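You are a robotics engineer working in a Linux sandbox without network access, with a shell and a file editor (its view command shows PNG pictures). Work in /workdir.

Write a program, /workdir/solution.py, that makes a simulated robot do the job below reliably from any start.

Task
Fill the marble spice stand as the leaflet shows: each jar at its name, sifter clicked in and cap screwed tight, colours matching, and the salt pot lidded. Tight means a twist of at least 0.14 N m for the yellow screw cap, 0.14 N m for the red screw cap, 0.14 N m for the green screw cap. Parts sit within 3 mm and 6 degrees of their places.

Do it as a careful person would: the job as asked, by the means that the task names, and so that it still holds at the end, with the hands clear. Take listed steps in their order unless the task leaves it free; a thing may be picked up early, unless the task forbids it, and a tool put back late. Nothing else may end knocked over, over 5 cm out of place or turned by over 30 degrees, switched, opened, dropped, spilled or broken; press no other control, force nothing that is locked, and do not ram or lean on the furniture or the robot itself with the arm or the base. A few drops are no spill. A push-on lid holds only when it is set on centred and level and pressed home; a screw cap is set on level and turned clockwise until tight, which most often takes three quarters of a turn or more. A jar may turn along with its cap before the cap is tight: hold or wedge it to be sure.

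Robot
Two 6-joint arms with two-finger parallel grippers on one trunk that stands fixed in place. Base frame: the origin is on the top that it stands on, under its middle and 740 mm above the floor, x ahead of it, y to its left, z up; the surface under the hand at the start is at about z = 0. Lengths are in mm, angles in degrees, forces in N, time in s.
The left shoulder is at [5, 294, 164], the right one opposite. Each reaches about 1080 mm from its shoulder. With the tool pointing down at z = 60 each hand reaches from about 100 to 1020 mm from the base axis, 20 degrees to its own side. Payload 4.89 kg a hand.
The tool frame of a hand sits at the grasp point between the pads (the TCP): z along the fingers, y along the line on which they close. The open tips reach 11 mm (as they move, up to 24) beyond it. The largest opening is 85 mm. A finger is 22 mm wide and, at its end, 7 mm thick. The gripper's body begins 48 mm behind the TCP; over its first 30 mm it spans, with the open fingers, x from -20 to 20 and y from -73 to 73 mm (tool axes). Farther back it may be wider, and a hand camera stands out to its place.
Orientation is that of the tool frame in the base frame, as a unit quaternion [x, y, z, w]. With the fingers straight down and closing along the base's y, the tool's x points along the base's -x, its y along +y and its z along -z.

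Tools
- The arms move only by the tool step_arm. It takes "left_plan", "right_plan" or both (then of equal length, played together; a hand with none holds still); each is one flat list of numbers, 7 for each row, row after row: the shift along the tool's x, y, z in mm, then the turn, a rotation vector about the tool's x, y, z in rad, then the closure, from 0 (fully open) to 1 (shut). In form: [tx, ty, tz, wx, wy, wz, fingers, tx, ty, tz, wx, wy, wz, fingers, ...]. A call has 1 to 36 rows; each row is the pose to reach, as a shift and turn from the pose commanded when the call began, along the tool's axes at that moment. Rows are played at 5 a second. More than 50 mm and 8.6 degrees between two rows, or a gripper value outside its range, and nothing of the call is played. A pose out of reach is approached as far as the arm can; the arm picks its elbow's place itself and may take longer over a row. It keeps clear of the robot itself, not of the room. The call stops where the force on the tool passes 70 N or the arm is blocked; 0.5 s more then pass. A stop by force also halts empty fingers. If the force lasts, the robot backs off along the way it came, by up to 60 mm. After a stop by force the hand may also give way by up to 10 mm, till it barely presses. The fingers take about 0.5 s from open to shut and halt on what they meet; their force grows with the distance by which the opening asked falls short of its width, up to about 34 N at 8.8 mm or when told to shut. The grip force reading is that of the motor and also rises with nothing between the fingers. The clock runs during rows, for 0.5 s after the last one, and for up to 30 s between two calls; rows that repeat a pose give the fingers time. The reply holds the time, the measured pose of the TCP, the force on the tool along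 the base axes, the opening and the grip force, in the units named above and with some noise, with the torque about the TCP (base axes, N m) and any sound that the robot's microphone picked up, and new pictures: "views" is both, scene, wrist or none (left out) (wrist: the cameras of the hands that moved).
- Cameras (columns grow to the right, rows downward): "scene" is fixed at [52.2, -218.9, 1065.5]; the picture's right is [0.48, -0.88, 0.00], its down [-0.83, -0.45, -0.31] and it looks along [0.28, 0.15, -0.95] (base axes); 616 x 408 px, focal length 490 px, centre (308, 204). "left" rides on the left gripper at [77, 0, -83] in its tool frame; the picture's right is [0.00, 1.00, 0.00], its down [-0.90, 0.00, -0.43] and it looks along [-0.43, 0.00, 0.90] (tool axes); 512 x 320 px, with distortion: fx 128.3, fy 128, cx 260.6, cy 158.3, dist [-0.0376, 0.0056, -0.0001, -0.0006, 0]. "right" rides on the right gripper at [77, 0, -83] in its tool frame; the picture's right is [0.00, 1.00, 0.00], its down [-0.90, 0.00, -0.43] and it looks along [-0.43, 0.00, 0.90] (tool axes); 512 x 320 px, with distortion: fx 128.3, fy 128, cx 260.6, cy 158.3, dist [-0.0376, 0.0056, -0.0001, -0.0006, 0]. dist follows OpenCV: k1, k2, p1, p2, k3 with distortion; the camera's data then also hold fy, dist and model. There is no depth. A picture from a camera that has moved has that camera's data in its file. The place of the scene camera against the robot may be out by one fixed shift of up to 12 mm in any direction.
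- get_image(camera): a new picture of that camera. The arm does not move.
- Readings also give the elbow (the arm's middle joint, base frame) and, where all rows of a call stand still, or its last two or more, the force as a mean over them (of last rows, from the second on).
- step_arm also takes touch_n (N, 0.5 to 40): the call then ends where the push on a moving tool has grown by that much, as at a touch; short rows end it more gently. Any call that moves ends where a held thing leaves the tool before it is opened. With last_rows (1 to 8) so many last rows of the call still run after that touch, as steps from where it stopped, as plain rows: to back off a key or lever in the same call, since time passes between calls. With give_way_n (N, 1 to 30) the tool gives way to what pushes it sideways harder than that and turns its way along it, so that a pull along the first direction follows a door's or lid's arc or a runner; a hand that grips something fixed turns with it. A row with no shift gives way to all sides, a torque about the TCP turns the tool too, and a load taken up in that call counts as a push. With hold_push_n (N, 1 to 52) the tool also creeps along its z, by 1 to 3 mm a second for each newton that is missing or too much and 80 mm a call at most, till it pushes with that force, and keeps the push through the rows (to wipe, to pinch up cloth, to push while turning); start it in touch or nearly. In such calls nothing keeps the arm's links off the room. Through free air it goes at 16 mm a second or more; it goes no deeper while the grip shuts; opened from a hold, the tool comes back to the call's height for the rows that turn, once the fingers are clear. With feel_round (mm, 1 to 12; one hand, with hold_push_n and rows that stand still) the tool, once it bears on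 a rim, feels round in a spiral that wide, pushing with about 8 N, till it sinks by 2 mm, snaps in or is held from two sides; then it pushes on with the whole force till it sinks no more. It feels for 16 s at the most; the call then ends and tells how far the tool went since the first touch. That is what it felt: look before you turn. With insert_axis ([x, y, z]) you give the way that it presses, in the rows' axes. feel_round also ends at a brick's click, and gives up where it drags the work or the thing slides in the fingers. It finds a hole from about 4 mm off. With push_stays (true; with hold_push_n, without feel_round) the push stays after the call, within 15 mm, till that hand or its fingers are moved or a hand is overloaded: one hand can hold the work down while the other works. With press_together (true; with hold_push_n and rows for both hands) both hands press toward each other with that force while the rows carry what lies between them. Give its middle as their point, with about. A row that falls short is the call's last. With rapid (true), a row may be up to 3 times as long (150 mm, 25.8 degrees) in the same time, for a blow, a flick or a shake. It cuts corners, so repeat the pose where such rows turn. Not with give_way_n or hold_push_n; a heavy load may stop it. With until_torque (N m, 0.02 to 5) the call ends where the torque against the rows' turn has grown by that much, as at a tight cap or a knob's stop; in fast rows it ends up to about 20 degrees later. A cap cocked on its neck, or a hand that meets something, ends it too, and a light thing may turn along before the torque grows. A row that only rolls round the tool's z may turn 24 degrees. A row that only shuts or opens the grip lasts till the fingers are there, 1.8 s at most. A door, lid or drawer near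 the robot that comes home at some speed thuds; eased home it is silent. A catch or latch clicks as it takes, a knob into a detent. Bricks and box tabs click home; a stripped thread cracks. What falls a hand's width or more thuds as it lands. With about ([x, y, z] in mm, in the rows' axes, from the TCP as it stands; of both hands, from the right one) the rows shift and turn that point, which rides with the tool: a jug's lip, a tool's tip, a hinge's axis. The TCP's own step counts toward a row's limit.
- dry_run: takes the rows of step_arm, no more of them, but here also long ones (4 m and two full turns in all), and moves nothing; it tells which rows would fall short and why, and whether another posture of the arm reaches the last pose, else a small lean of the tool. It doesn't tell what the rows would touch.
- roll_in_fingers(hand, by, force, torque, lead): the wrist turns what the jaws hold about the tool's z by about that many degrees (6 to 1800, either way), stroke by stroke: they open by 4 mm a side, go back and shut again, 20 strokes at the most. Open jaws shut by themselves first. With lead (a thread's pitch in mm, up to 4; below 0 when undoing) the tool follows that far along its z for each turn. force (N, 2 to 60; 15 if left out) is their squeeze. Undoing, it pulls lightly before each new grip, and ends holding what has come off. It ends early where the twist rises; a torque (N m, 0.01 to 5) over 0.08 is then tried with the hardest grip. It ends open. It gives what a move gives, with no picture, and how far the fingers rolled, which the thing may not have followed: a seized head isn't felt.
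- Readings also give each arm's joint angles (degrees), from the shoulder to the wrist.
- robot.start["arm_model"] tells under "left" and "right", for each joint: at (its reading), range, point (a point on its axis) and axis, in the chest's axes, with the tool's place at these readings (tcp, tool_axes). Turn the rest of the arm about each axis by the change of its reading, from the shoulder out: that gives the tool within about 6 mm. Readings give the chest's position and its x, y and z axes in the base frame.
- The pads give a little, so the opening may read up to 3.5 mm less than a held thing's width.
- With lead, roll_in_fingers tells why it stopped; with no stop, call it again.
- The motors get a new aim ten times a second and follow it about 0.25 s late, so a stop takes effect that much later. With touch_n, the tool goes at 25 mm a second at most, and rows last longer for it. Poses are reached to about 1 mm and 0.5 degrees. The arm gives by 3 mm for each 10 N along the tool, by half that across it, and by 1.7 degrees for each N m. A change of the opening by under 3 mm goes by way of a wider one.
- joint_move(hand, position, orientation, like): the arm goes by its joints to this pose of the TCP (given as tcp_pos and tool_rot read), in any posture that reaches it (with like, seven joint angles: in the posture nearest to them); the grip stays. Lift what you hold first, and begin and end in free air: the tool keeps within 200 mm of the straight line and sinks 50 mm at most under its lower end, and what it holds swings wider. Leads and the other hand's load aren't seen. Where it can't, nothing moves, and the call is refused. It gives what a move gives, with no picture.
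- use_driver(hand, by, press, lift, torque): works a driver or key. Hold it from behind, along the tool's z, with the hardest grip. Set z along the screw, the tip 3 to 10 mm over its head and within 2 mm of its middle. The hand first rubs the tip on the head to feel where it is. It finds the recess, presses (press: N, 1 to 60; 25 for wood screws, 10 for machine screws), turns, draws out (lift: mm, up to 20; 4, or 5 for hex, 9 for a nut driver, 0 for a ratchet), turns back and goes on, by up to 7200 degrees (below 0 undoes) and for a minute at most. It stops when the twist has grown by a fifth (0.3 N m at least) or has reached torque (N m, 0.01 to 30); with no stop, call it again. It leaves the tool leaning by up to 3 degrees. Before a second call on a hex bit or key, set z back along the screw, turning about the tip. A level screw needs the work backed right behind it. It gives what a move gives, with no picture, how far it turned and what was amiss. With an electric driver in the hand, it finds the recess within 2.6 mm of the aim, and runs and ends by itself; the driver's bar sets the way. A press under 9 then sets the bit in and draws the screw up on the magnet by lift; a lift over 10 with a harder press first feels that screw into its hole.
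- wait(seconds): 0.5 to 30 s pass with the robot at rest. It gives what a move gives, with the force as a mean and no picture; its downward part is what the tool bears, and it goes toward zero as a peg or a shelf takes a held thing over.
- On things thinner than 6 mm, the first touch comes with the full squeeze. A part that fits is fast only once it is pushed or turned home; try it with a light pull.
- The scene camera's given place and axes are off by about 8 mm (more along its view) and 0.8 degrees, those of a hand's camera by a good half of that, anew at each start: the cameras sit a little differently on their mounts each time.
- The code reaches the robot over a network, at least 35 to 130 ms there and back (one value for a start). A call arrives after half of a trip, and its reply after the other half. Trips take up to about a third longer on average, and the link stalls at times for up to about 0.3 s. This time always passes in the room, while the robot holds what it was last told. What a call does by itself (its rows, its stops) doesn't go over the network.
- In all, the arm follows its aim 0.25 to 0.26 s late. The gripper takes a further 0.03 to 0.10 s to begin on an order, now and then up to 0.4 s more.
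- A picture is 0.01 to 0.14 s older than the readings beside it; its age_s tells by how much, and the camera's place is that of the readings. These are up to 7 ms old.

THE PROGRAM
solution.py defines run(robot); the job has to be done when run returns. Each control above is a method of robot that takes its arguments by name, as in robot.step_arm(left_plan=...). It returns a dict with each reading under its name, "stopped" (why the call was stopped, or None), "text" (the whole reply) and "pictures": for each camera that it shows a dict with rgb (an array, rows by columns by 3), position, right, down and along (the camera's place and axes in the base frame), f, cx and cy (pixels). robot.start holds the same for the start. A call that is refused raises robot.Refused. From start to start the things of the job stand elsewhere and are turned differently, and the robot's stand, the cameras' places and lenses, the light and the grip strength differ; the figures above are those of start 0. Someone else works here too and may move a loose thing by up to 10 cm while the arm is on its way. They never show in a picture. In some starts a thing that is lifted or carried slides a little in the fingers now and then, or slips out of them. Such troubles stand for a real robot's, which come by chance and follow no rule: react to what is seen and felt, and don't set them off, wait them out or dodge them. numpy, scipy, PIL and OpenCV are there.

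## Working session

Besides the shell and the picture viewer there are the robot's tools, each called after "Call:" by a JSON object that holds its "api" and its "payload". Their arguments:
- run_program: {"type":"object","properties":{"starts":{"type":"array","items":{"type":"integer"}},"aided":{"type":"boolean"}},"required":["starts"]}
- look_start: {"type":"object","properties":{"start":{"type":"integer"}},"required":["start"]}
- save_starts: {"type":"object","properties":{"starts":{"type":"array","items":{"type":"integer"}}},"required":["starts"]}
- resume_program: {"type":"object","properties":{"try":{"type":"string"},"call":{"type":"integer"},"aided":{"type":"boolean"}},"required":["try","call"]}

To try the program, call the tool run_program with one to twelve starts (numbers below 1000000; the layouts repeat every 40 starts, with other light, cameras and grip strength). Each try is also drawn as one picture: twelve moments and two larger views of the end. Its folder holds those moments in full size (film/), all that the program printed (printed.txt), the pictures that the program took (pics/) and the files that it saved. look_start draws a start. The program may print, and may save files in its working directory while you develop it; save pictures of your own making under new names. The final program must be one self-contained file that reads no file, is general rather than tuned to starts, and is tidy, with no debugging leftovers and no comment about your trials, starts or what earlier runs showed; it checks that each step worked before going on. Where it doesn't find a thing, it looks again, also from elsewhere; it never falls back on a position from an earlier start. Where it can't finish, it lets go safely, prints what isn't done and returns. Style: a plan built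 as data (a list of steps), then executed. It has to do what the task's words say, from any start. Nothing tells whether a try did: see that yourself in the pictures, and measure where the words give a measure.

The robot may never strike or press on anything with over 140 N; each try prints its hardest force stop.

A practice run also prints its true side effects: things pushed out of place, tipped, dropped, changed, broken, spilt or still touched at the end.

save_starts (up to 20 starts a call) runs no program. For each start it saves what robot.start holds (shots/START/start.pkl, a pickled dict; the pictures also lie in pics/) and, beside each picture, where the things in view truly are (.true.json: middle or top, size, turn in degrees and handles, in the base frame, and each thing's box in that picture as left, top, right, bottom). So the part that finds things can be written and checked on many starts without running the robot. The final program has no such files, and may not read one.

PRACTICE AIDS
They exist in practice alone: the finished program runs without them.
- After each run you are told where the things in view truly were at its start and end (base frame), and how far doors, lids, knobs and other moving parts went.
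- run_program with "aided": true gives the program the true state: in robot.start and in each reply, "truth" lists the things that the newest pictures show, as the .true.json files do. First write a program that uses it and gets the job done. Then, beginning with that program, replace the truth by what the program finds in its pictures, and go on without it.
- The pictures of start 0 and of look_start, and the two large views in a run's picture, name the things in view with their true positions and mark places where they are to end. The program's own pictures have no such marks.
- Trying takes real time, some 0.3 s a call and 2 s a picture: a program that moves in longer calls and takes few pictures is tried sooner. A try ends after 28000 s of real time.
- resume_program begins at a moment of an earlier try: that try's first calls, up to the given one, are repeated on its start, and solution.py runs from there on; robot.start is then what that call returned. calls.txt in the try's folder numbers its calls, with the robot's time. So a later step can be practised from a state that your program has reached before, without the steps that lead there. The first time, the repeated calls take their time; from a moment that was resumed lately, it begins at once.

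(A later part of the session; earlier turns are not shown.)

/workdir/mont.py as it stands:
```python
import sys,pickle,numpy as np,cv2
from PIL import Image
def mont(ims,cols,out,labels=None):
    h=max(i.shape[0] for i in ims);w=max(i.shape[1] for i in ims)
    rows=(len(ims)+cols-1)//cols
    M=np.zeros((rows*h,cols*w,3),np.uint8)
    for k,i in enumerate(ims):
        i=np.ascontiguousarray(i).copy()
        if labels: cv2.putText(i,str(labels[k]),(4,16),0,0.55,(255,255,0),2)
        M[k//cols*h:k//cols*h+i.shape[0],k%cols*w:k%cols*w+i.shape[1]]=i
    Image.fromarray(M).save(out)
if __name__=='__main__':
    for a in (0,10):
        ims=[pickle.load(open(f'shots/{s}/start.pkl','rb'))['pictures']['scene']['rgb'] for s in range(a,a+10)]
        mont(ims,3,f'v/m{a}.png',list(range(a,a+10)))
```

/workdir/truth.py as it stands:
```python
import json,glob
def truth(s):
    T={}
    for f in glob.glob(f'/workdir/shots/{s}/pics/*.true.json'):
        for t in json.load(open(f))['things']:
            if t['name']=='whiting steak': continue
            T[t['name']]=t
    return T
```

View /workdir/v/a.png

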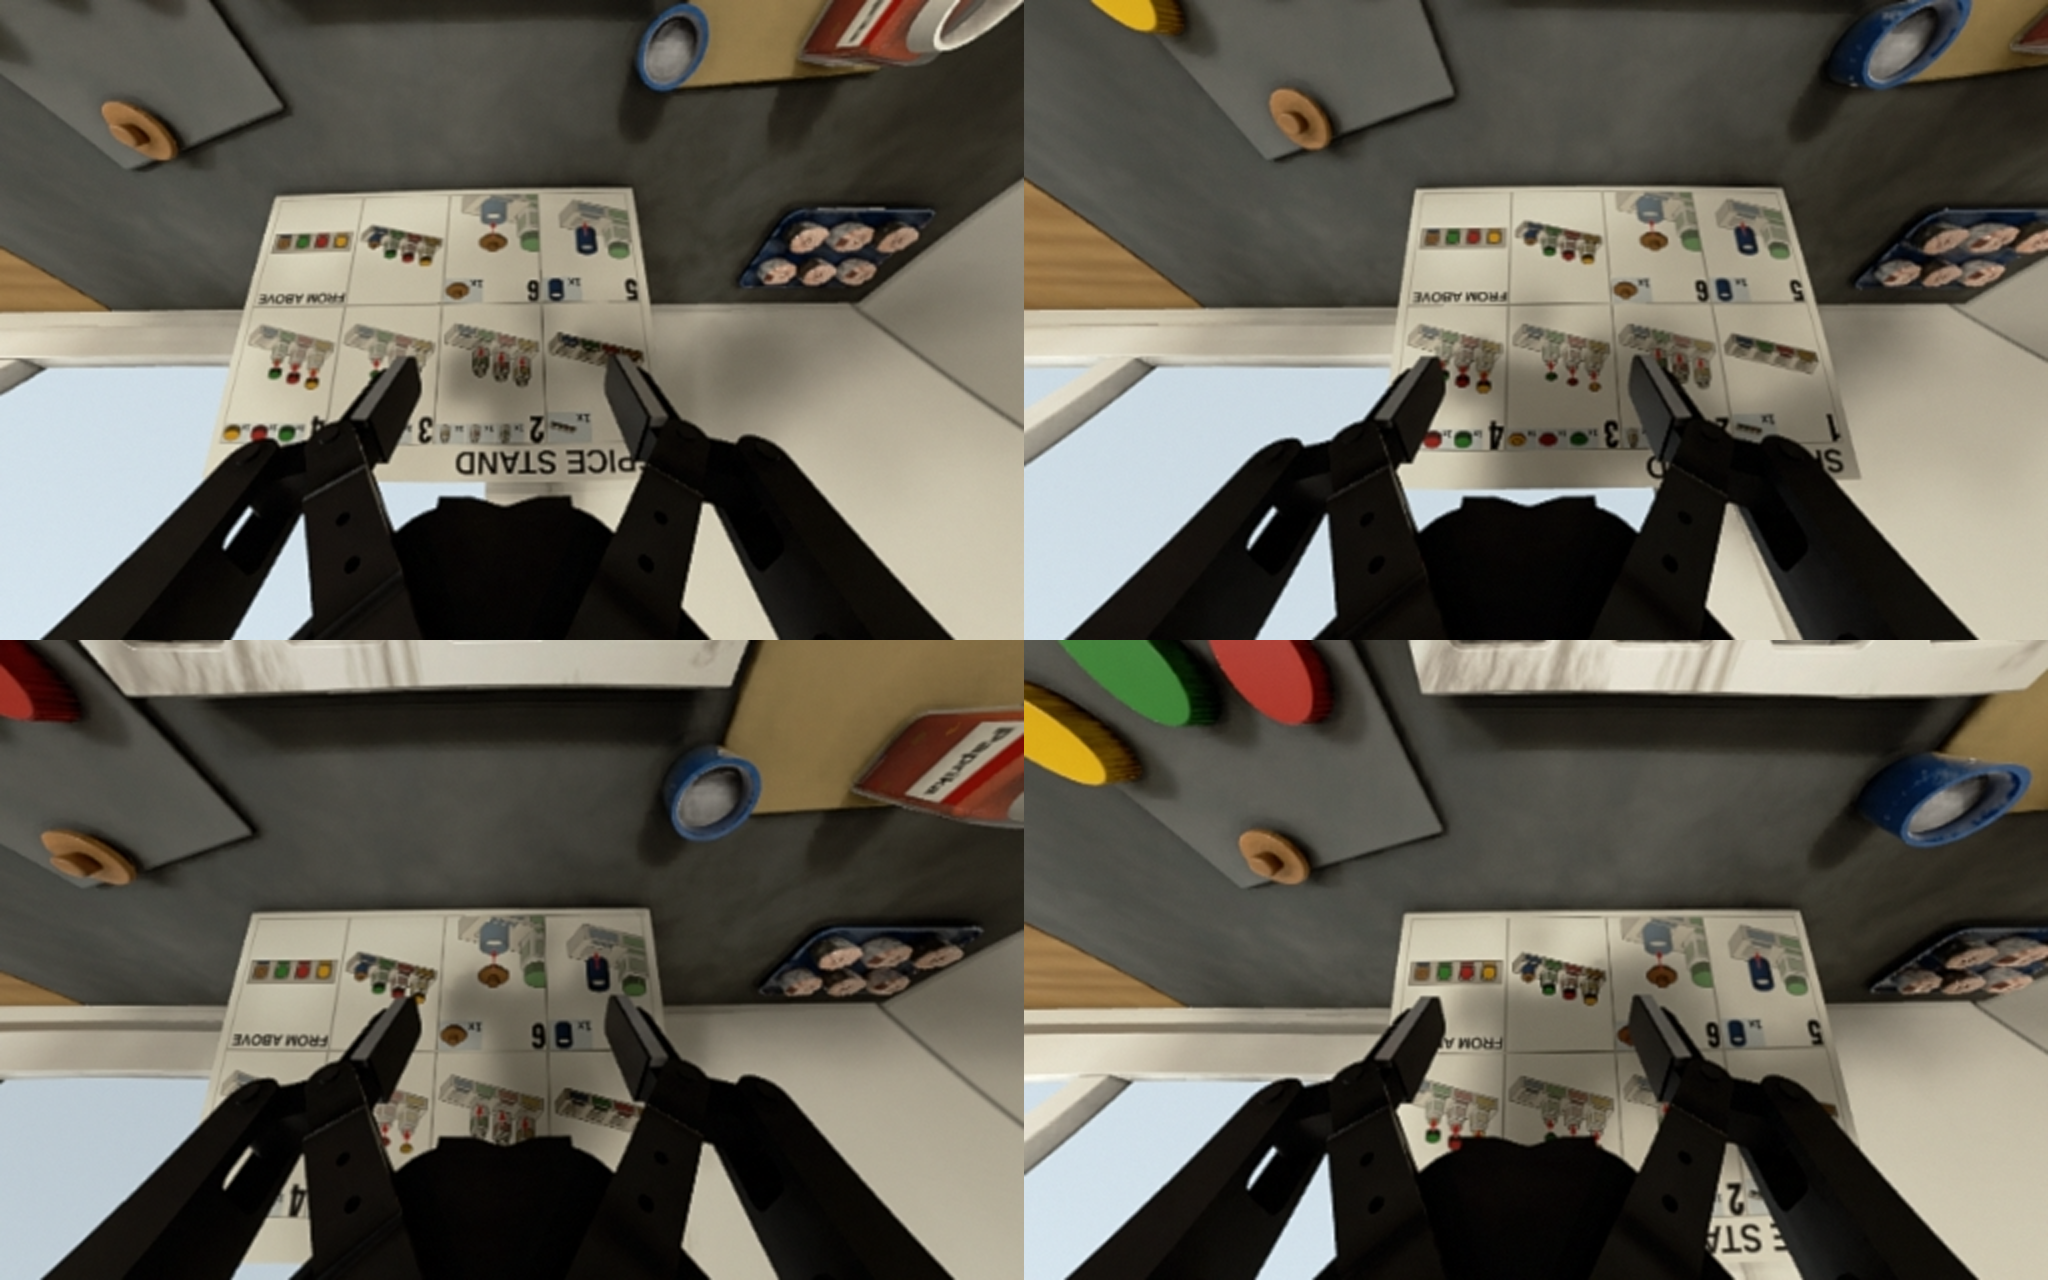

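View /workdir/v/b.png

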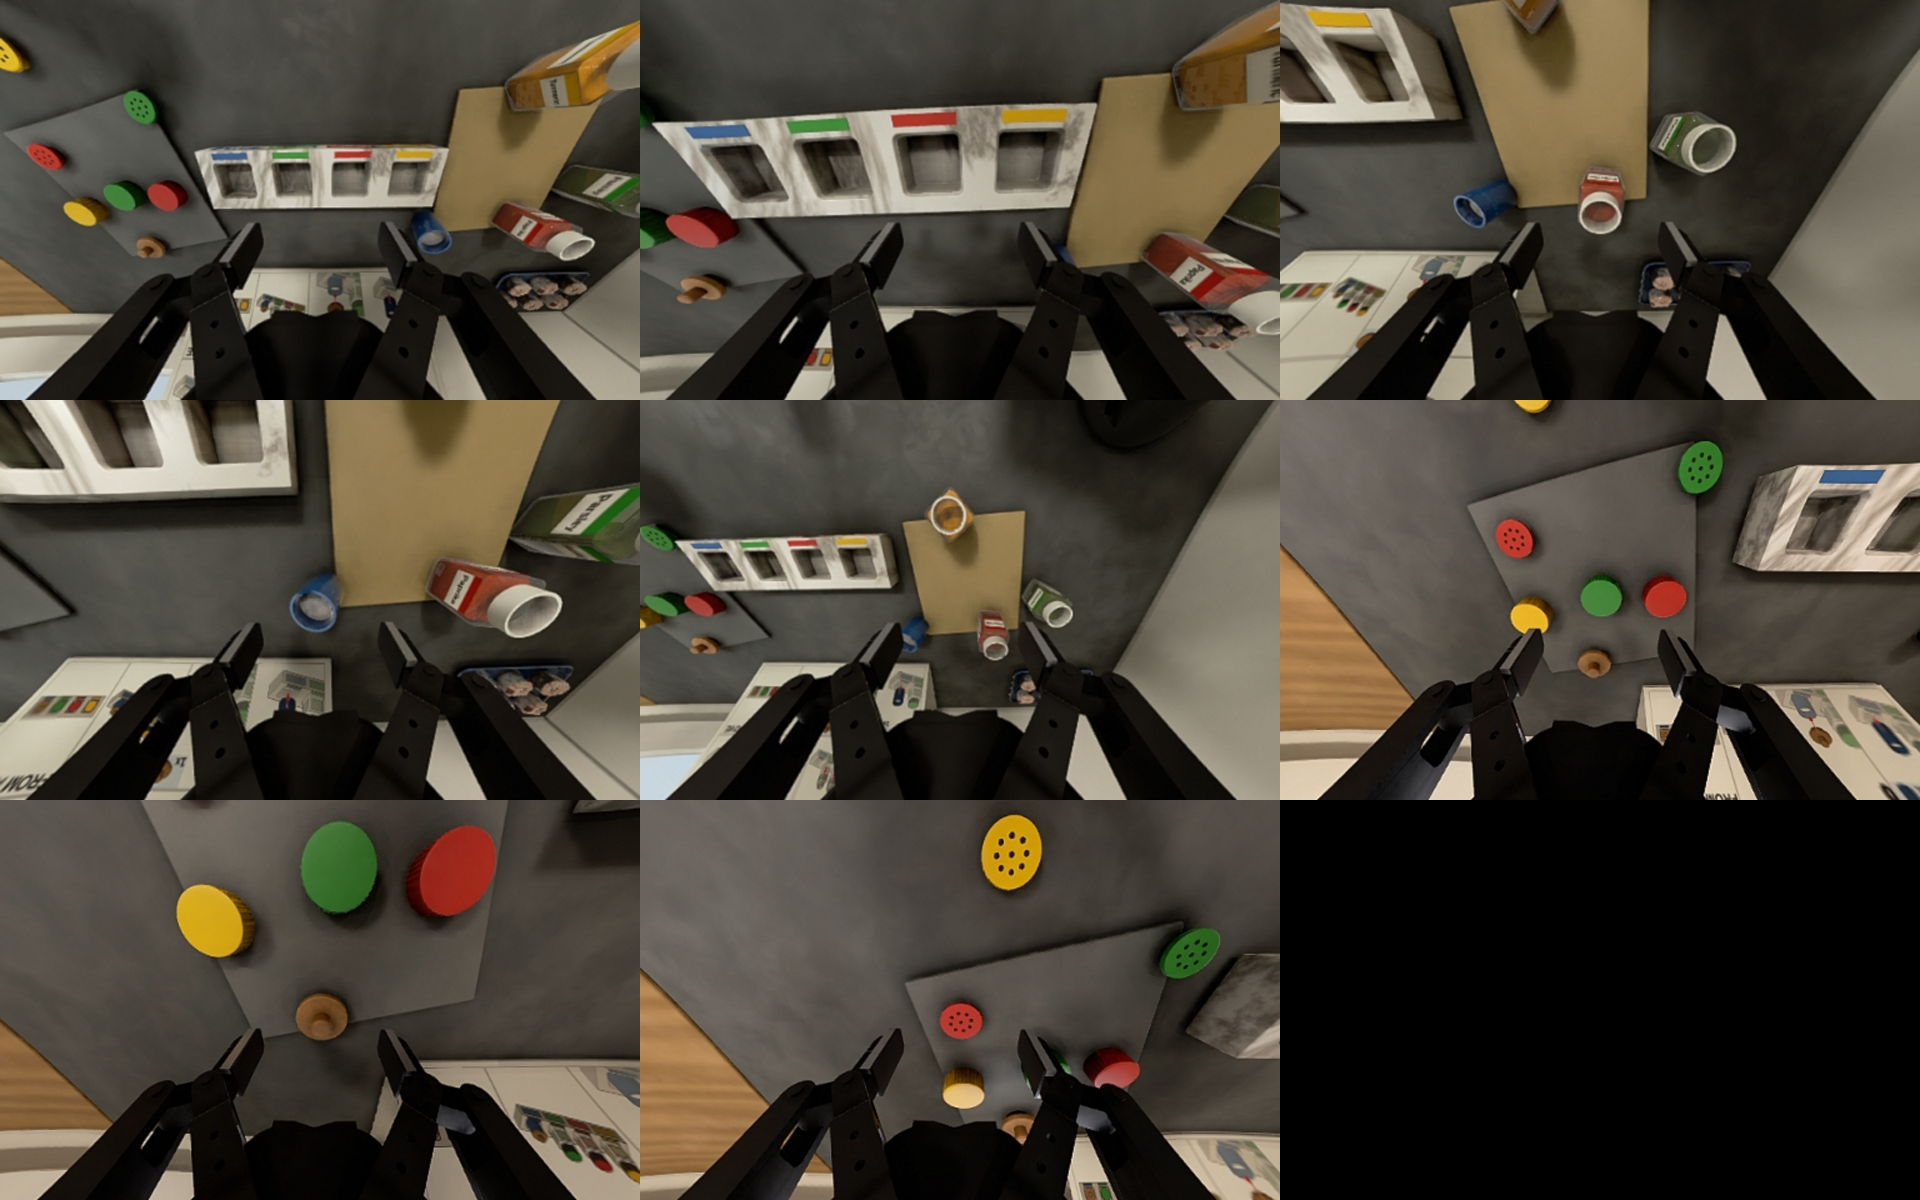

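```bash
cd /workdir; grep -E "^t:|left_tcp_pos|left_tool_rot" runs/004_start0/printed.txt | paste - - - | cut -c1-150; head -24 runs/004_start0/printed.txt; cat runs/004_start0/pics/007_left.json; python3 -c "
import pickle,numpy as np
from scipy.spatial.transform import Rotation as Rot
for s in (0,1,2,3,17):
    d=pickle.load(open(f'shots/{s}/start.pkl','rb'))
    for h in ('left','right'):
        p=d['pictures'][h];R=Rot.from_quat(d[h+'_tool_rot']).as_matrix()
        m=d['arm_model'][h]
        print(s,h,np.round(R.T@(p['position']-d[h+'_tcp_pos']),2),np.round(R.T@p['along'],4),m['point'][0],np.round(np.array(m['tcp'])+d['chest position']-d[h+'_tcp_pos'],1))
"
```

```text
t: 1.5	left_tcp_pos: [448.8, 60.3, 299.9]	left_tool_rot: [-0.001, 1.0, 0.0, 0.001]
t: 3.1	left_tcp_pos: [528.8, -17.4, 263.0]	left_tool_rot: [0.002, 0.985, -0.001, 0.172]
t: 4.7	left_tcp_pos: [532.5, -162.7, 256.1]	left_tool_rot: [-0.001, 0.985, 0.001, 0.175]
t: 6.5	left_tcp_pos: [479.2, -20.0, 171.0]	left_tool_rot: [-0.001, 0.985, -0.001, 0.175]
t: 8.0	left_tcp_pos: [477.5, -161.3, 170.9]	left_tool_rot: [-0.001, 0.985, 0.001, 0.175]
t: 9.8	left_tcp_pos: [339.9, -63.5, 152.8]	left_tool_rot: [0.0, 1.0, -0.001, -0.004]
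t: 11.2	left_tcp_pos: [335.1, -9.9, 77.6]	left_tool_rot: [0.001, 1.0, 0.002, -0.001]
t: 13.0	left_tcp_pos: [338.0, 97.4, 197.5]	left_tool_rot: [0.001, 1.0, -0.002, 0.001]
t: 14.8	left_tcp_pos: [404.1, 251.5, 131.3]	left_tool_rot: [0.001, 1.0, -0.002, 0.0]
t: 16.4	left_tcp_pos: [424.1, 102.0, 130.8]	left_tool_rot: [0.0, 1.0, 0.003, 0.002]
t: 17.6	left_tcp_pos: [422.6, 105.4, 100.6]	left_tool_rot: [0.0, 1.0, 0.0, -0.003]
t: 19.3	left_tcp_pos: [301.0, 200.9, 195.8]	left_tool_rot: [0.0, 1.0, 0.0, 0.001]
t: 21.1	left_tcp_pos: [300.8, 201.0, 195.8]	left_tool_rot: [0.0, 1.0, 0.0, 0.001]
t: 22.5	left_tcp_pos: [300.9, 201.1, 195.8]	left_tool_rot: [0.0, 1.0, 0.0, 0.001]
t: 24.3	left_tcp_pos: [300.8, 201.0, 195.8]	left_tool_rot: [0.0, 1.0, 0.0, 0.001]
t: 1.5
left_tcp_pos: [448.8, 60.3, 299.9]
left_tool_rot: [-0.001, 1.0, 0.0, 0.001]
left_contact_force: [-0.2, 0.1, 0.4]
left_torque: [-0.02, 0.0, 0.0]
left_grip_width: 85.0
left_gripper_force: 0.0
left_joint angles: [28.1, 3.1, 0.0, 93.7, 96.9, 90.0, 28.2]
left_elbow: [77.7, 401.6, 588.1]
right_tcp_pos: [436.6, -402.7, 253.8]
right_tool_rot: [-0.001, 1.0, -0.001, 0.0]
right_contact_force: [0.2, -0.4, 0.1]
right_torque: [-0.01, 0.0, 0.0]
right_grip_width: 85.3
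right_gripper_force: 0.1
right_joint angles: [-18.1, -18.2, 0.0, 118.8, 100.6, 90.1, -18.2]
right_elbow: [-64.6, -374.8, 567.2]
left joints allow a turn about the tool's z of: [200.0, -140.0]
chest position: [-0.1, 0.1, 164.1]
chest axes: [[1.0, 0.0001, 0.0], [-0.0001, 1.0, 0.0], [0.0, 0.0, 1.0]]
t: 3.1
left_tcp_pos: [528.8, -17.4, 263.0]
left_tool_rot: [0.002, 0.985, -0.001, 0.172]
left_contact_force: [0.5, 0.9, -0.3]
{"position": [264.2, -64.0, 235.6], "right": [0.0003, 1.0, -0.0019], "down": [0.9057, 0.0004, 0.424], "along": [0.424, -0.0018, -0.9057], "f": 128.3, "cx": 260.6, "cy": 158.3, "fy": 128.0, "dist": [-0.0376, 0.0056, -0.0001, -0.0006, 0], "model": "radial", "age_s": 0.108}0 left [ 76.2  -0.3 -82.2] [-0.4297  0.      0.903 ] [60.0, 420.0, 0.0] [0. 0. 0.]
0 right [ 76.3   -0.61 -83.4 ] [-4.302e-01 -5.000e-04  9.027e-01] [60.0, -420.0, 0.0] [-0.2  0.   0.2]
1 left [ 77.8  -0.1 -82. ] [-4.302e-01 -4.000e-04  9.027e-01] [60.0, 420.0, 0.0] [ 0.  -0.1 -0.1]
1 right [ 77.9   0.1 -83.5] [-4.304e-01  3.000e-04  9.026e-01] [60.0, -420.0, 0.0] [ 0.  -0.1  0.2]
2 left [ 77.1   0.8 -82.3] [-4.305e-01 -1.000e-04  9.025e-01] [60.0, 420.0, 0.0] [ 0.  -0.1 -0.1]
2 right [ 77.1   0.8 -83.3] [-4.309e-01  3.000e-04  9.024e-01] [60.0, -420.0, 0.0] [-0.2  0.1  0. ]
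3 left [ 75.8   0.  -82.2] [-4.296e-01 -3.000e-04  9.030e-01] [60.0, 420.0, 0.0] [0.1 0.2 0.1]
3 right [ 75.8  -0.2 -83.6] [-4.296e-01  3.000e-04  9.030e-01] [60.0, -420.0, 0.0] [0.1 0.2 0. ]
17 left [ 77.5   -0.64 -82.3 ] [-4.298e-01 -5.000e-04  9.029e-01] [60.0, 420.0, 0.0] [-0.1 -0.3  0.1]
17 right [ 77.53  -0.58 -83.25] [-0.4286  0.001   0.9036] [60.0, -420.0, 0.0] [-0.2 -0.3  0. ]
```

```bash
cd /workdir
mkdir -p dev; cat > dev/xbase.py <<'E'
import pickle, time
import numpy as np
from scipy.spatial.transform import Rotation as Rot
np.set_printoptions(precision=2, suppress=True, linewidth=200)
DOWN=np.diag([-1.,1,-1])
def rot(axis,deg):
    a=np.array({'x':[1,0,0],'y':[0,1,0],'z':[0,0,1]}[axis] if isinstance(axis,str) else axis,float)
    return Rot.from_rotvec(a/np.linalg.norm(a)*np.radians(deg)).as_matrix()
def Rd(yaw=0,pitch=0): return rot('z',yaw)@rot('y',-pitch)@DOWN
class X:
    def __init__(s,robot):
        s.r=robot; s.st=dict(robot.start); s.cmd={h:s.pose(h) for h in('left','right')}
        s.g={h:(0. if s.st[h+'_grip_width']>83 else 1.) for h in s.cmd}; s.T={}; s.shots=[]; s.up(robot.start)
    def pose(s,h): return np.array(s.st[h+'_tcp_pos'],float),Rot.from_quat(s.st[h+'_tool_rot']).as_matrix()
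    def up(s,r,tag=''):
        s.st.update(r)
        for t in r.get('truth',[]) or []: s.T[t['name']]=t
        for c,p in (r.get('pictures') or {}).items():
            s.shots.append(dict(tag=tag,cam=c,pic=p,pose={h:s.pose(h) for h in s.cmd},width={h:s.st[h+'_grip_width'] for h in s.cmd},truth=r.get('truth')))
        return r
    def save(s,n='shots.pkl'): pickle.dump(s.shots,open(n,'wb'))
    def shot(s,c,tag=''): return s.up(s.r.get_image(camera=c),tag)
    def sync(s,h): s.cmd[h]=s.pose(h)
    def move(s,h,p=None,R=None,g=None,hold=2,step=40,**k):
        p0,R0=s.cmd[h]; p=p0 if p is None else np.array(p,float); R=R0 if R is None else R
        g=s.g[h] if g is None else g; s.g[h]=g
        d=R0.T@(p-p0); w=Rot.from_matrix(R0.T@R).as_rotvec()
        n=int(max(np.linalg.norm(d)/step,np.degrees(np.linalg.norm(w))/8))+1
        rows=[]
        for i in list(range(1,n+1))+[n]*hold: rows+=list(d*i/n)+list(w*i/n)+[g]
        r=s.up(s.r.step_arm(**{h+'_plan':[float(x) for x in rows]},**k))
        s.cmd[h]=(p,R)
        if r['stopped'] or 'hold_push_n' in k: print('  STOP',r['stopped']); s.sync(h)
        return r
    def rel(s,h,d,**k): return s.move(h,s.cmd[h][0]+d,**k)
    def show(s,h,tag=''):
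        p,R=s.pose(h); pc,Rc=s.cmd[h]
        print(tag,'t',s.st['t'],h,p,'err',p-pc,np.degrees(Rot.from_matrix(R@Rc.T).as_rotvec()),'F',s.st[h+'_contact_force'],'w',s.st[h+'_grip_width'],s.st[h+'_gripper_force'])
    def extra(s,r):
        import re
        print('   |'.join(l for l in r['text'].split('\n') if not re.match(r'(t:|left_|right_|chest|left joints|right joints|pictures)',l)))
    def tr(s,n):
        t=s.T[n]; return t['centre'],t['yaw'],t['tilt'],t['foot_top_z']
E
cat > dev/e1.py <<'E'
def run(robot):
    x=X(robot); t0=time.time()
    L,R='left','right'
    x.move(L,[450,60,300],Rd(),hold=0); x.show(L,'h0')
    x.move(L,hold=0); x.show(L,'+1')
    x.move(L,hold=3); x.show(L,'+4')
    # leaflet
    for y in(60,-40,-140,-240):
        x.move(L,[575,y,190],Rd(0,35),g=0); x.show(L); x.shot(L,'leaf')
    for y in(-140,-40,60):
        x.move(L,[535,y,105],Rd(0,35),g=0); x.show(L); x.shot(L,'leaf')
    x.move(L,[336,-64,200],Rd()); x.show(L); x.shot(L,'stand')
    c=np.array(x.T['marble spice stand']['centre'])
    for yaw,d in((0,[0,0,70]),(0,[20,-72,50]),(0,[20,72,50]),(90,[0,0,70]),(135,[0,0,90]),(-90,[0,0,70]),(-170,[0,0,70]),(-90,[0,0,120]),(0,[0,0,120])):
        x.move(L,c+d,Rd(yaw),hold=3); x.show(L); x.shot(L,'stand')
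    for d in([.3,0,0],[.3,0,0],[0,.5,0],[0,-.5,0],[0,0,-.5],[0,0,1],[-1,0,0]):
        x.rel(L,d,hold=1); x.show(L,str(d))
    for g in(.2,.4,.5,.6,.8,1,0):
        x.move(L,g=g,hold=3); x.show(L,'g%.1f'%g)
        if g in (.5,1): x.shot(L,'fingers')
    r=robot.dry_run(right_plan=[280,40,240,0,0,0,0]); print(r.keys()); print(r['text'])
    r=robot.dry_run(right_plan=[200,40,240,0,0,0,0]); print(r['text'])
    r=robot.dry_run(right_plan=[100,40,240,0,0,0,0,436,403,150,0,0,0,0]); print(r['text'])
    x.save(); print('real',time.time()-t0)
E
cat dev/xbase.py dev/e1.py > solution.py
```

```text
(no output)
```

Call:
{"api": "run_program", "payload": {"starts": [0], "aided": true}}

```text
start 0: the program ran to its end; ended at 56 s after 56 calls; force stops 0; side effects: none; picture: runs/005_start0/film.png
truly, at the start (base frame, mm): marble spice stand middle [336.0, -64.0, 20.0], turned -90.0 degrees; square turmeric jar middle [223.0, 188.0, 52.0], turned 41.0 degrees; square paprika jar middle [407.0, 250.0, 52.0], turned -96.0 degrees; square parsley jar middle [351.0, 338.0, 44.0], turned 156.0 degrees; salt pot middle [423.0, 104.0, 32.0], turned -140.0 degrees; salt pot lid middle [471.0, -383.0, 22.0], turned 53.0 degrees; yellow sifter middle [189.0, -426.0, 5.0], turned -175.0 degrees; yellow screw cap middle [393.0, -456.0, 18.0], turned 105.0 degrees; red sifter middle [304.0, -458.0, 13.0], turned 103.0 degrees; red screw cap middle [365.0, -302.0, 18.0], turned 111.0 degrees; green sifter middle [246.0, -289.0, 13.0], turned 143.0 degrees; green screw cap middle [365.0, -372.0, 18.0], turned 103.0 degrees; grey cap board middle [365.0, -372.0, 4.0], turned -77.0 degrees; spice stand leaflet middle [634.0, -93.0, 133.0], turned -90.0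 degrees; beige jar board middle [331.0, 210.0, 4.0], turned -85.0 degrees; whiting steak middle [592.0, 359.0, 17.0], turned -84.0 degrees
truly, at the end (base frame, mm): marble spice stand middle [336.0, -64.0, 20.0], turned -90.0 degrees; square turmeric jar middle [223.0, 188.0, 52.0], turned 41.0 degrees; square paprika jar middle [407.0, 250.0, 52.0], turned -96.0 degrees; square parsley jar middle [351.0, 338.0, 44.0], turned 156.0 degrees; salt pot middle [423.0, 104.0, 32.0], turned -140.0 degrees; salt pot lid middle [471.0, -383.0, 22.0], turned 53.0 degrees; yellow sifter middle [189.0, -426.0, 5.0], turned -175.0 degrees; yellow screw cap middle [393.0, -456.0, 18.0], turned 105.0 degrees; red sifter middle [304.0, -458.0, 13.0], turned 103.0 degrees; red screw cap middle [365.0, -302.0, 18.0], turned 111.0 degrees; green sifter middle [246.0, -289.0, 13.0], turned 143.0 degrees; green screw cap middle [365.0, -372.0, 18.0], turned 103.0 degrees; grey cap board middle [365.0, -372.0, 4.0], turned -77.0 degrees; spice stand leaflet middle [634.0, -93.0, 133.0], turned -90.0 degrees; beige jar board middle [331.0, 210.0, 4.0], turned -85.0 degrees
0.8, 0.1, -0.1] w 85.0 0.1
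 t 37.8 left [337.7 -62.5 158. ] err [ 1.7  1.5 18. ] [ -0.14   0.57 129.43] F [0.1, -0.6, -0.2] w 85.0 0.1
[0.3, 0, 0] t 38.8 left [337.7 -62.4 157.9] err [ 1.4  1.6 17.9] [ -0.14   0.57 129.43] F [0.0, 0.2, -0.2] w 85.0 0.1
[0.3, 0, 0] t 39.8 left [337.7 -62.4 158. ] err [ 1.1  1.6 18. ] [ -0.14   0.57 129.43] F [-0.6, -0.2, -0.1] w 85.0 0.1
[0, 0.5, 0] t 40.8 left [337.7 -62.5 158. ] err [ 1.1  1.  18. ] [ -0.14   0.57 129.43] F [0.0, 0.6, 0.1] w 85.0 0.0
[0, -0.5, 0] t 41.8 left [338.4 -61.2 157.7] err [ 1.8  2.8 17.7] [ -0.14   0.57 129.43] F [0.5, 0.4, -0.4] w 85.0 0.1
[0, 0, -0.5] t 42.7 left [339.1 -62.  157.9] err [ 2.5  2.  18.4] [ -0.14   0.57 129.43] F [-0.5, -0.4, 0.1] w 85.0 0.0
[0, 0, 1] t 43.7 left [339.1 -62.1 158.8] err [ 2.5  1.9 18.3] [ -0.14   0.57 129.43] F [0.3, 0.4, -0.4] w 85.0 0.0
[-1, 0, 0] t 44.7 left [339.1 -62.1 158.8] err [ 3.5  1.9 18.3] [ -0.14   0.57 129.43] F [0.9, 0.5, 0.0] w 85.0 0.1
g0.2 t 46.3 left [338.9 -61.9 159.6] err [ 3.3  2.1 19.1] [ -0.14   0.57 129.43] F [1.0, 0.5, 0.2] w 68.4 0.1
g0.4 t 47.9 left [338.9 -61.9 159.6] err [ 3.3  2.1 19.1] [ -0.14   0.57 129.43] F [0.2, 1.1, 0.4] w 51.3 0.0
g0.5 t 49.4 left [338.9 -61.9 159.6] err [ 3.3  2.1 19.1] [ -0.14   0.57 129.43] F [-0.2, -0.3, -0.3] w 42.3 0.0
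g0.6 t 51.1 left [338.9 -61.9 159.6] err [ 3.3  2.1 19.1] [ -0.14   0.57 129.43] F [0.1, 0.3, -0.5] w 34.3 0.1
g0.8 t 52.7 left [338.9 -61.9 159.6] err [ 3.3  2.1 19.1] [ -0.14   0.57 129.43] F [0.3, -0.7, -0.5] w 17.2 0.0
g1.0 t 54.2 left [338.9 -61.9 159.6] err [ 3.3  2.1 19.1] [ -0.14   0.57 129.43] F [-0.4, 0.4, -0.2] w 0.0 24.6
g0.0 t 56.1 left [338.9 -61.9 159.5] err [ 3.3  2.1 19. ] [ -0.14   0.57 129.43] F [-0.2, 0.4, 0.1] w 85.2 0.2
dict_keys(['stopped', 'text', 'right hand would fall short', 'truth', 'pictures'])
right hand would fall short: row 1 (row 1: the arm would meet the robot's body; short by 142.0 mm and 0.0 degrees; no clear posture reaches the last pose from here)
right hand would fall short: row 1 (row 1: the arm would meet the robot's body; short by 60.0 mm and 0.0 degrees; no clear posture reaches the last pose from here; it does with the tool turned by [-15.0, 0.0, 0.0] degrees about the base axes)
right hand would fall short: row 2 (row 2: the arm would meet the robot's body; short by 405.0 mm and 0.0 degrees; no clear posture reaches the last pose from here; it does with the tool turned by [-21.0, 21.0, 0.0] degrees about the base axes)
real 60.089431047439575
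```

```bash
cd /workdir; d=$(ls -d runs/* | tail -1); ls $d; head -28 $d/printed.txt
```

```text
calls.txt
film
film.png
pics
printed.txt
shots.pkl
solution.py
h0 t 1.2 left [449.1  60.4 299.9] err [-0.9  0.4 -0.1] [ 0.   -0.23  0.11] F [-0.4, 0.1, -0.1] w 85.0 0.0
+1 t 2.0 left [449.3  60.3 299.9] err [-0.7  0.3 -0.1] [0. 0. 0.] F [0.5, 0.8, -0.4] w 85.0 0.1
+4 t 3.4 left [449.3  60.3 299.9] err [-0.7  0.3 -0.1] [0. 0. 0.] F [-0.4, 0.6, -0.1] w 85.0 0.1
 t 5.5 left [574.5  60.4 190.3] err [-0.5  0.4  0.3] [0.07 0.09 0.14] F [-0.3, 0.0, 0.4] w 85.0 0.1
 t 7.2 left [574.1 -41.2 192.6] err [-0.9 -1.2  2.6] [ 0.03 -0.02 -0.11] F [-0.3, -0.2, 0.7] w 85.0 0.1
 t 8.8 left [ 574.  -141.   193.1] err [-1.  -1.   3.1] [ 0.03 -0.02 -0.11] F [-0.7, 0.1, -1.0] w 85.0 0.1
 t 10.4 left [ 573.9 -240.7  190.6] err [-1.1 -0.7  0.6] [ 0.03 -0.02 -0.11] F [0.2, -0.4, 0.4] w 85.0 0.1
 t 12.3 left [ 536.1 -142.1  104. ] err [ 1.1 -2.1 -1. ] [ 0.03 -0.02 -0.11] F [-0.5, 0.6, 0.2] w 85.0 0.1
 t 13.9 left [533.6 -42.4 105.6] err [-1.4 -2.4  0.6] [-0.11 -0.02 -0.03] F [0.8, 0.4, -0.2] w 85.0 0.0
 t 15.6 left [534.9  56.9 106. ] err [-0.1 -3.1  1. ] [ 0.03 -0.02 -0.11] F [0.5, 0.9, 0.0] w 85.0 0.0
 t 18.1 left [334.9 -63.5 199.7] err [-1.1  0.5 -0.3] [ 0.23 -0.11  0.23] F [-0.3, 0.5, 0.0] w 85.0 0.0
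 t 19.9 left [339.5 -64.2  90.5] err [ 3.5 -0.2  0.5] [ 0.23 -0.11  0.23] F [0.4, -0.9, -0.1] w 85.0 0.0
 t 21.6 left [ 358.5 -133.7   70.5] err [2.5 2.3 0.5] [ 0.23 -0.11  0.23] F [-0.7, -0.1, 0.3] w 85.0 0.1
 t 23.7 left [357.4   7.7  69.4] err [ 1.4 -0.3 -0.6] [ 0.   -0.11  0.11] F [0.0, 1.4, 0.5] w 85.0 0.0
 t 27.3 left [336.9 -63.3  89.3] err [ 0.9  0.7 -0.7] [ 0.16 -0.   -0.16] F [-0.2, 0.0, -0.3] w 85.0 0.1
 t 29.2 left [336.2 -62.4 108. ] err [ 0.2  1.6 -2. ] [ 0.    0.   -6.03] F [0.5, 0.2, 0.3] w 85.0 0.1
 t 30.0 left [337.3 -62.3 107.8] err [ 1.3  1.7 17.8] [  -0.11    0.11 -140.93] F [0.0, 0.6, 0.0] w 85.0 0.0
 t 33.5 left [337.4 -63.4 108.2] err [ 1.4  0.6 18.2] [  -0.58   -0.2  -140.71] F [0.0, -0.7, 0.4] w 85.0 0.1
 t 36.9 left [336.8 -63.  158. ] err [ 0.8  1.  18. ] [  -0.21   -0.42 -140.93] F [0.8, 0.1, -0.1] w 85.0 0.1
 t 37.8 left [337.7 -62.5 158. ] err [ 1.7  1.5 18. ] [ -0.14   0.57 129.43] F [0.1, -0.6, -0.2] w 85.0 0.1
[0.3, 0, 0] t 38.8 left [337.7 -62.4 157.9] err [ 1.4  1.6 17.9] [ -0.14   0.57 129.43] F [0.0, 0.2, -0.2] w 85.0 0.1
[0.3, 0, 0] t 39.8 left [337.7 -62.4 158. ] err [ 1.1  1.6 18. ] [ -0.14   0.57 129.43] F [-0.6, -0.2, -0.1] w 85.0 0.1
[0, 0.5, 0] t 40.8 left [337.7 -62.5 158. ] err [ 1.1  1.  18. ] [ -0.14   0.57 129.43] F [0.0, 0.6, 0.1] w 85.0 0.0
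[0, -0.5, 0] t 41.8 left [338.4 -61.2 157.7] err [ 1.8  2.8 17.7] [ -0.14   0.57 129.43] F [0.5, 0.4, -0.4] w 85.0 0.1
[0, 0, -0.5] t 42.7 left [339.1 -62.  157.9] err [ 2.5  2.  18.4] [ -0.14   0.57 129.43] F [-0.5, -0.4, 0.1] w 85.0 0.0
[0, 0, 1] t 43.7 left [339.1 -62.1 158.8] err [ 2.5  1.9 18.3] [ -0.14   0.57 129.43] F [0.3, 0.4, -0.4] w 85.0 0.0
[-1, 0, 0] t 44.7 left [339.1 -62.1 158.8] err [ 3.5  1.9 18.3] [ -0.14   0.57 129.43] F [0.9, 0.5, 0.0] w 85.0 0.1
g0.2 t 46.3 left [338.9 -61.9 159.6] err [ 3.3  2.1 19.1] [ -0.14   0.57 129.43] F [1.0, 0.5, 0.2] w 68.4 0.1
```

```bash
cd /workdir; python3 -c "
from mont import *
S=pickle.load(open('runs/005_start0/shots.pkl','rb'))
print([(i,s['tag']) for i,s in enumerate(S)])
L=[s['pic']['rgb'] for s in S if s['tag']=='leaf']
ims=[cv2.resize(i[::-1,::-1][85:320,130:380],None,fx=2.4,fy=2.4,interpolation=cv2.INTER_CUBIC) for i in (L[0],L[1],L[2],L[4],L[5],L[6])]
mont(ims,3,'v/a.png')
"
```

```text
[(0, ''), (1, ''), (2, ''), (3, 'leaf'), (4, 'leaf'), (5, 'leaf'), (6, 'leaf'), (7, 'leaf'), (8, 'leaf'), (9, 'leaf'), (10, 'stand'), (11, 'stand'), (12, 'stand'), (13, 'stand'), (14, 'stand'), (15, 'stand'), (16, 'stand'), (17, 'stand'), (18, 'stand'), (19, 'stand'), (20, 'fingers'), (21, 'fingers')]
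```

View /workdir/v/a.png

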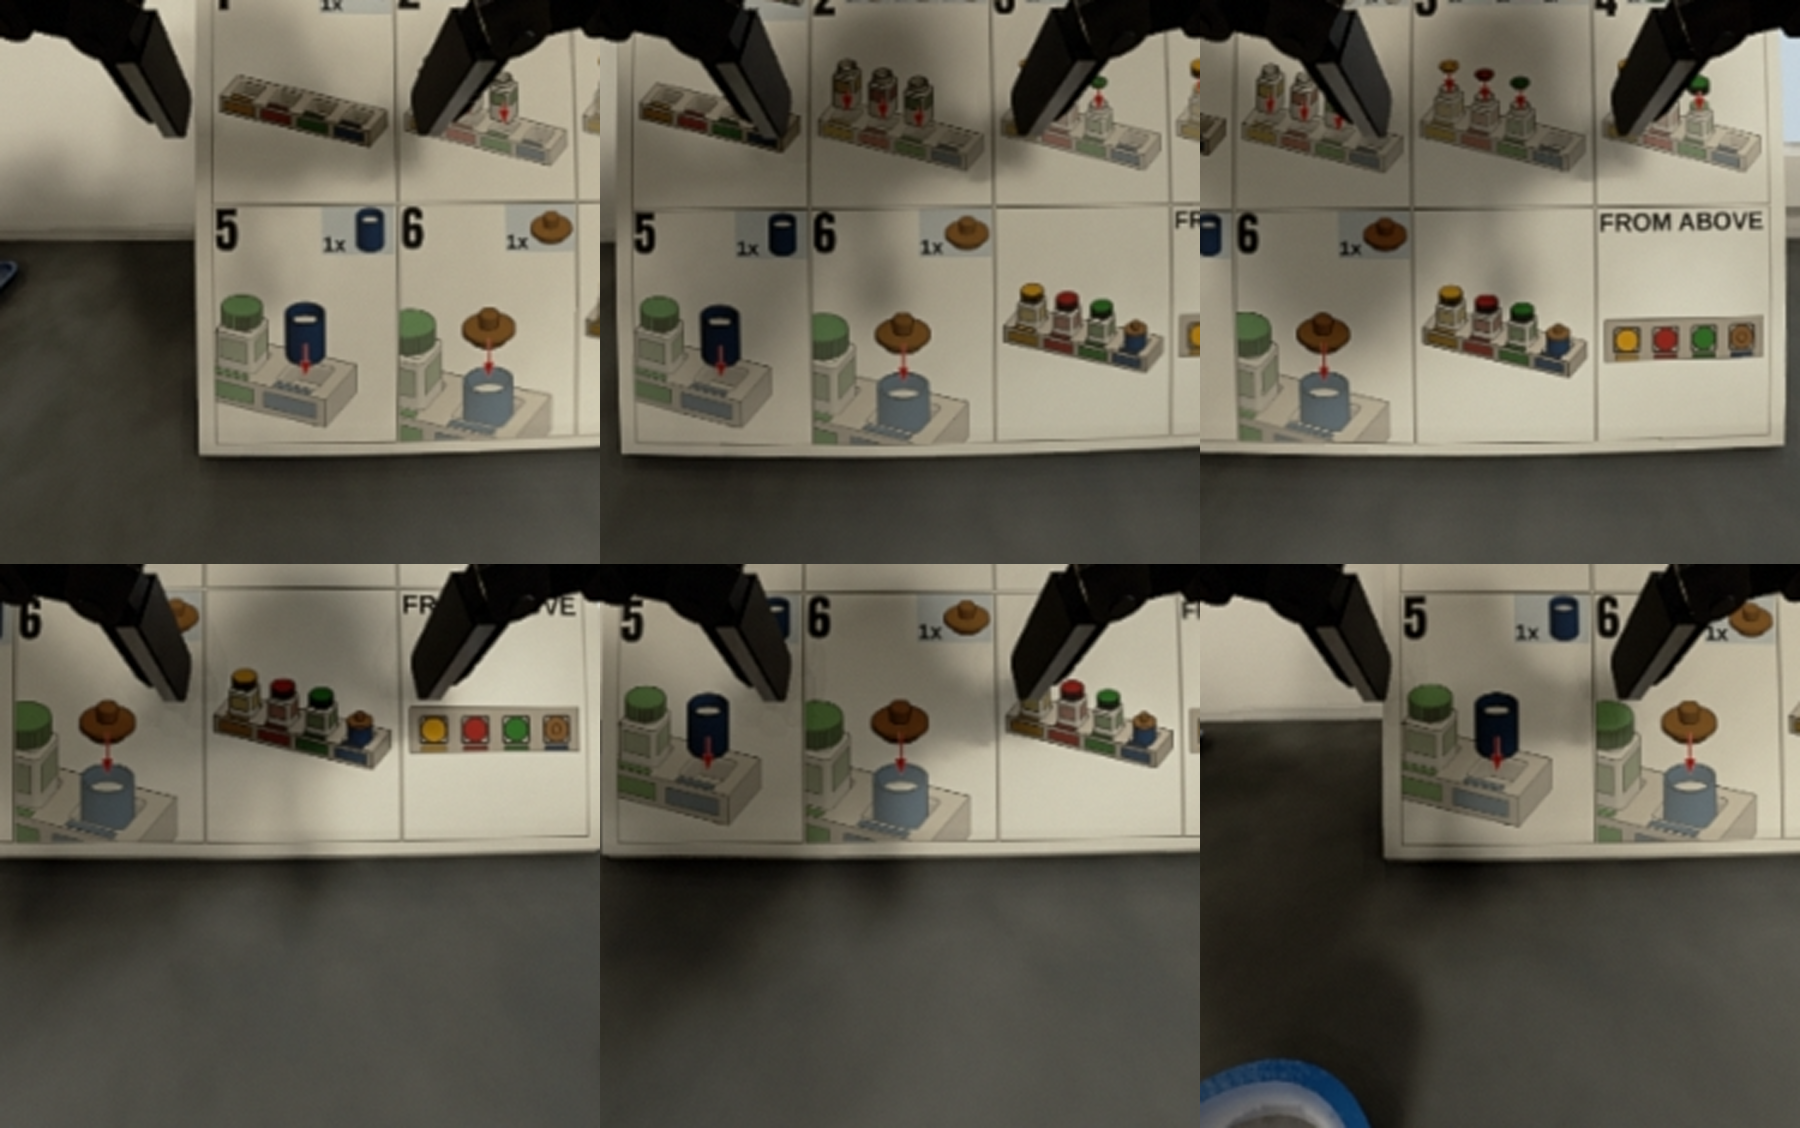

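```bash
cd /workdir; cat > dev/e2.py <<'E'
def run(robot):
    x=X(robot); t0=time.time()
    L,R='left','right'
    rng=np.random.default_rng(0)
    x.move(L,[400,60,300],Rd(),hold=0)
    def cam(h):
        return
    for k in range(6):
        tgt=np.array([330,30,180])+rng.uniform(-1,1,3)*[80,120,30]
        x.move(L,tgt,Rd(rng.uniform(-40,40)),hold=2); x.show(L,'go')
        if k<2:
            x.up(robot.wait(seconds=2)); x.show(L,'wait')
            x.move(L,hold=8); x.show(L,'hold')
        for i in range(4):
            e=tgt-x.pose(L)[0]
            x.rel(L,e,hold=1); print('   corr',e,'->',x.pose(L)[0]-tgt)
        for i in range(3):
            x.rel(L,[0,0,-10],hold=1,step=5 if k%2 else 40); print('   down',x.pose(L)[0]-tgt)
    print('real',time.time()-t0)
E
cat dev/xbase.py dev/e2.py > solution.py
```

```text
(no output)
```

Call:
{"api": "run_program", "payload": {"starts": [0]}}

```text
start 0: the program ran to its end; ended at 69 s after 53 calls; force stops 0; side effects: none; picture: runs/006_start0/film.png
truly, at the start (base frame, mm): marble spice stand middle [336.0, -64.0, 20.0], turned -90.0 degrees; square turmeric jar middle [223.0, 188.0, 52.0], turned 41.0 degrees; square paprika jar middle [407.0, 250.0, 52.0], turned -96.0 degrees; square parsley jar middle [351.0, 338.0, 44.0], turned 156.0 degrees; salt pot middle [423.0, 104.0, 32.0], turned -140.0 degrees; salt pot lid middle [471.0, -383.0, 22.0], turned 53.0 degrees; yellow sifter middle [189.0, -426.0, 5.0], turned -175.0 degrees; yellow screw cap middle [393.0, -456.0, 18.0], turned 105.0 degrees; red sifter middle [304.0, -458.0, 13.0], turned 103.0 degrees; red screw cap middle [365.0, -302.0, 18.0], turned 111.0 degrees; green sifter middle [246.0, -289.0, 13.0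], turned 143.0 degrees; green screw cap middle [365.0, -372.0, 18.0], turned 103.0 degrees; grey cap board middle [365.0, -372.0, 4.0], turned -77.0 degrees; spice stand leaflet middle [634.0, -93.0, 133.0], turned -90.0 degrees; beige jar board middle [331.0, 210.0, 4.0], turned -85.0 degrees; whiting steak middle [592.0, 359.0, 17.0], turned -84.0 degrees
truly, at the end (base frame, mm): marble spice stand middle [336.0, -64.0, 20.0], turned -90.0 degrees; square paprika jar middle [407.0, 250.0, 52.0], turned -96.0 degrees; square parsley jar middle [351.0, 338.0, 44.0], turned 156.0 degrees; salt pot middle [423.0, 104.0, 32.0], turned -140.0 degrees; salt pot lid middle [471.0, -383.0, 22.0], turned 53.0 degrees; yellow sifter middle [189.0, -426.0, 5.0], turned -175.0 degrees; yellow screw cap middle [393.0, -456.0, 18.0], turned 105.0 degrees; red sifter middle [304.0, -458.0, 13.0], turned 103.0 degrees; red screw cap middle [365.0, -302.0, 18.0], turned 111.0 degrees; green sifter middle [246.0, -289.0, 13.0], turned 143.0 degrees; green screw cap middle [365.0, -372.0, 18.0], turned 103.0 degrees; grey cap board middle [365.0, -372.0, 4.0], turned -77.0 degrees; beige jar board middle [331.0, 210.0, 4.0], turned -85.0 degrees; spice stand leaflet middle [634.0, -93.0, 133.0], turned -90.0 degrees
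]
   corr [0.21 0.65 0.36] -> [-0.21 -0.55 -0.46]
   corr [0.21 0.55 0.46] -> [ 0.99 -1.05 -0.36]
   corr [-0.99  1.05  0.36] -> [ 0.59 -0.15 -0.46]
   down [ -0.11   1.35 -10.66]
   down [ -0.01   0.35 -20.76]
   down [ -0.51  -0.05 -30.86]
go t 17.9 left [380.1 130.1 185.8] err [-0.02  1.04 -0.6 ] [-0.24  0.08 -0.06] F [1.3, -0.2, 0.0] w 85.0 0.1
wait t 20.5 left [380.2 130.  185.8] err [ 0.08  0.94 -0.6 ] [-0.24  0.08 -0.06] F [-0.5, -0.5, -0.7] w 85.0 0.1
hold t 22.9 left [380.2 130.  185.8] err [ 0.08  0.94 -0.6 ] [-0.24  0.08 -0.06] F [0.0, -0.4, 0.2] w 85.0 0.1
   corr [-0.08 -0.94  0.6 ] -> [ 0.08 -0.16  0.7 ]
   corr [-0.08  0.16 -0.7 ] -> [ 0.08 -0.26 -0.5 ]
   corr [-0.08  0.26  0.5 ] -> [-0.12 -0.16  0.6 ]
   corr [ 0.12  0.16 -0.6 ] -> [-0.52  0.94  0.4 ]
   down [ -0.62   0.34 -10.8 ]
   down [ -0.62  -2.06 -19.7 ]
   down [ -1.32  -0.56 -29.9 ]
go t 33.5 left [337.4 134.7 198.5] err [ 0.42  0.28 -0.45] [-0.04 -0.11  0.05] F [-0.1, -1.0, -0.4] w 85.0 0.0
   corr [-0.42 -0.28  0.45] -> [-0.38 -0.02  0.55]
   corr [ 0.38  0.02 -0.55] -> [ 0.32  0.28 -0.35]
   corr [-0.32 -0.28  0.35] -> [-0.38 -0.22  0.35]
   corr [ 0.38  0.22 -0.35] -> [0.52 0.28 0.65]
   down [ 1.32 -1.02 -9.55]
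   down [  1.22  -1.12 -18.85]
   down [  1.02  -0.62 -28.65]
go t 42.5 left [385.7 -80.  192.8] err [-1.48  1.94 -0.98] [-0.14 -0.09 -0.29] F [-0.3, 0.1, -0.6] w 85.0 0.0
   corr [ 1.48 -1.94  0.98] -> [ 1.02 -0.76  0.62]
   corr [-1.02  0.76 -0.62] -> [-0.08 -0.96  0.62]
   corr [ 0.08  0.96 -0.62] -> [ 0.52  0.14 -0.38]
   corr [-0.52 -0.14  0.38] -> [0.52 0.04 0.72]
   down [ 0.92 -0.36 -9.28]
   down [  0.22  -1.86 -19.68]
   down [  0.12  -1.16 -28.78]
go t 52.3 left [387.   36.3 167.9] err [-1.11 -3.65 -0.08] [-0.34  0.02 -0.24] F [-0.5, 0.5, -0.7] w 85.0 0.0
   corr [1.11 3.65 0.08] -> [-0.61  0.45  0.62]
   corr [ 0.61 -0.45 -0.62] -> [ 1.09  0.65 -0.38]
   corr [-1.09 -0.65  0.38] -> [ 0.99  0.65 -0.38]
   corr [-0.99 -0.65  0.38] -> [-0.21  1.15  0.42]
   down [-0.01  0.25 -8.68]
   down [  0.09   0.35 -18.78]
   down [ -0.41   1.25 -29.58]
go t 61.1 left [255.7 -58.6 191.3] err [1.17 1.57 1.06] [-0.09 -0.24  0.04] F [-0.7, -1.1, 0.5] w 85.0 0.0
   corr [-1.17 -1.57 -1.06] -> [-0.23 -0.33  0.06]
   corr [ 0.23  0.33 -0.06] -> [-0.23 -0.33  0.16]
   corr [ 0.23  0.33 -0.16] -> [-0.23 -0.13 -0.74]
   corr [0.23 0.13 0.74] -> [-1.03 -0.53  0.06]
   down [ -0.23  -1.43 -10.94]
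   down [  0.57  -1.73 -20.24]
   down [ -1.03  -1.93 -30.04]
real 62.60011601448059
```

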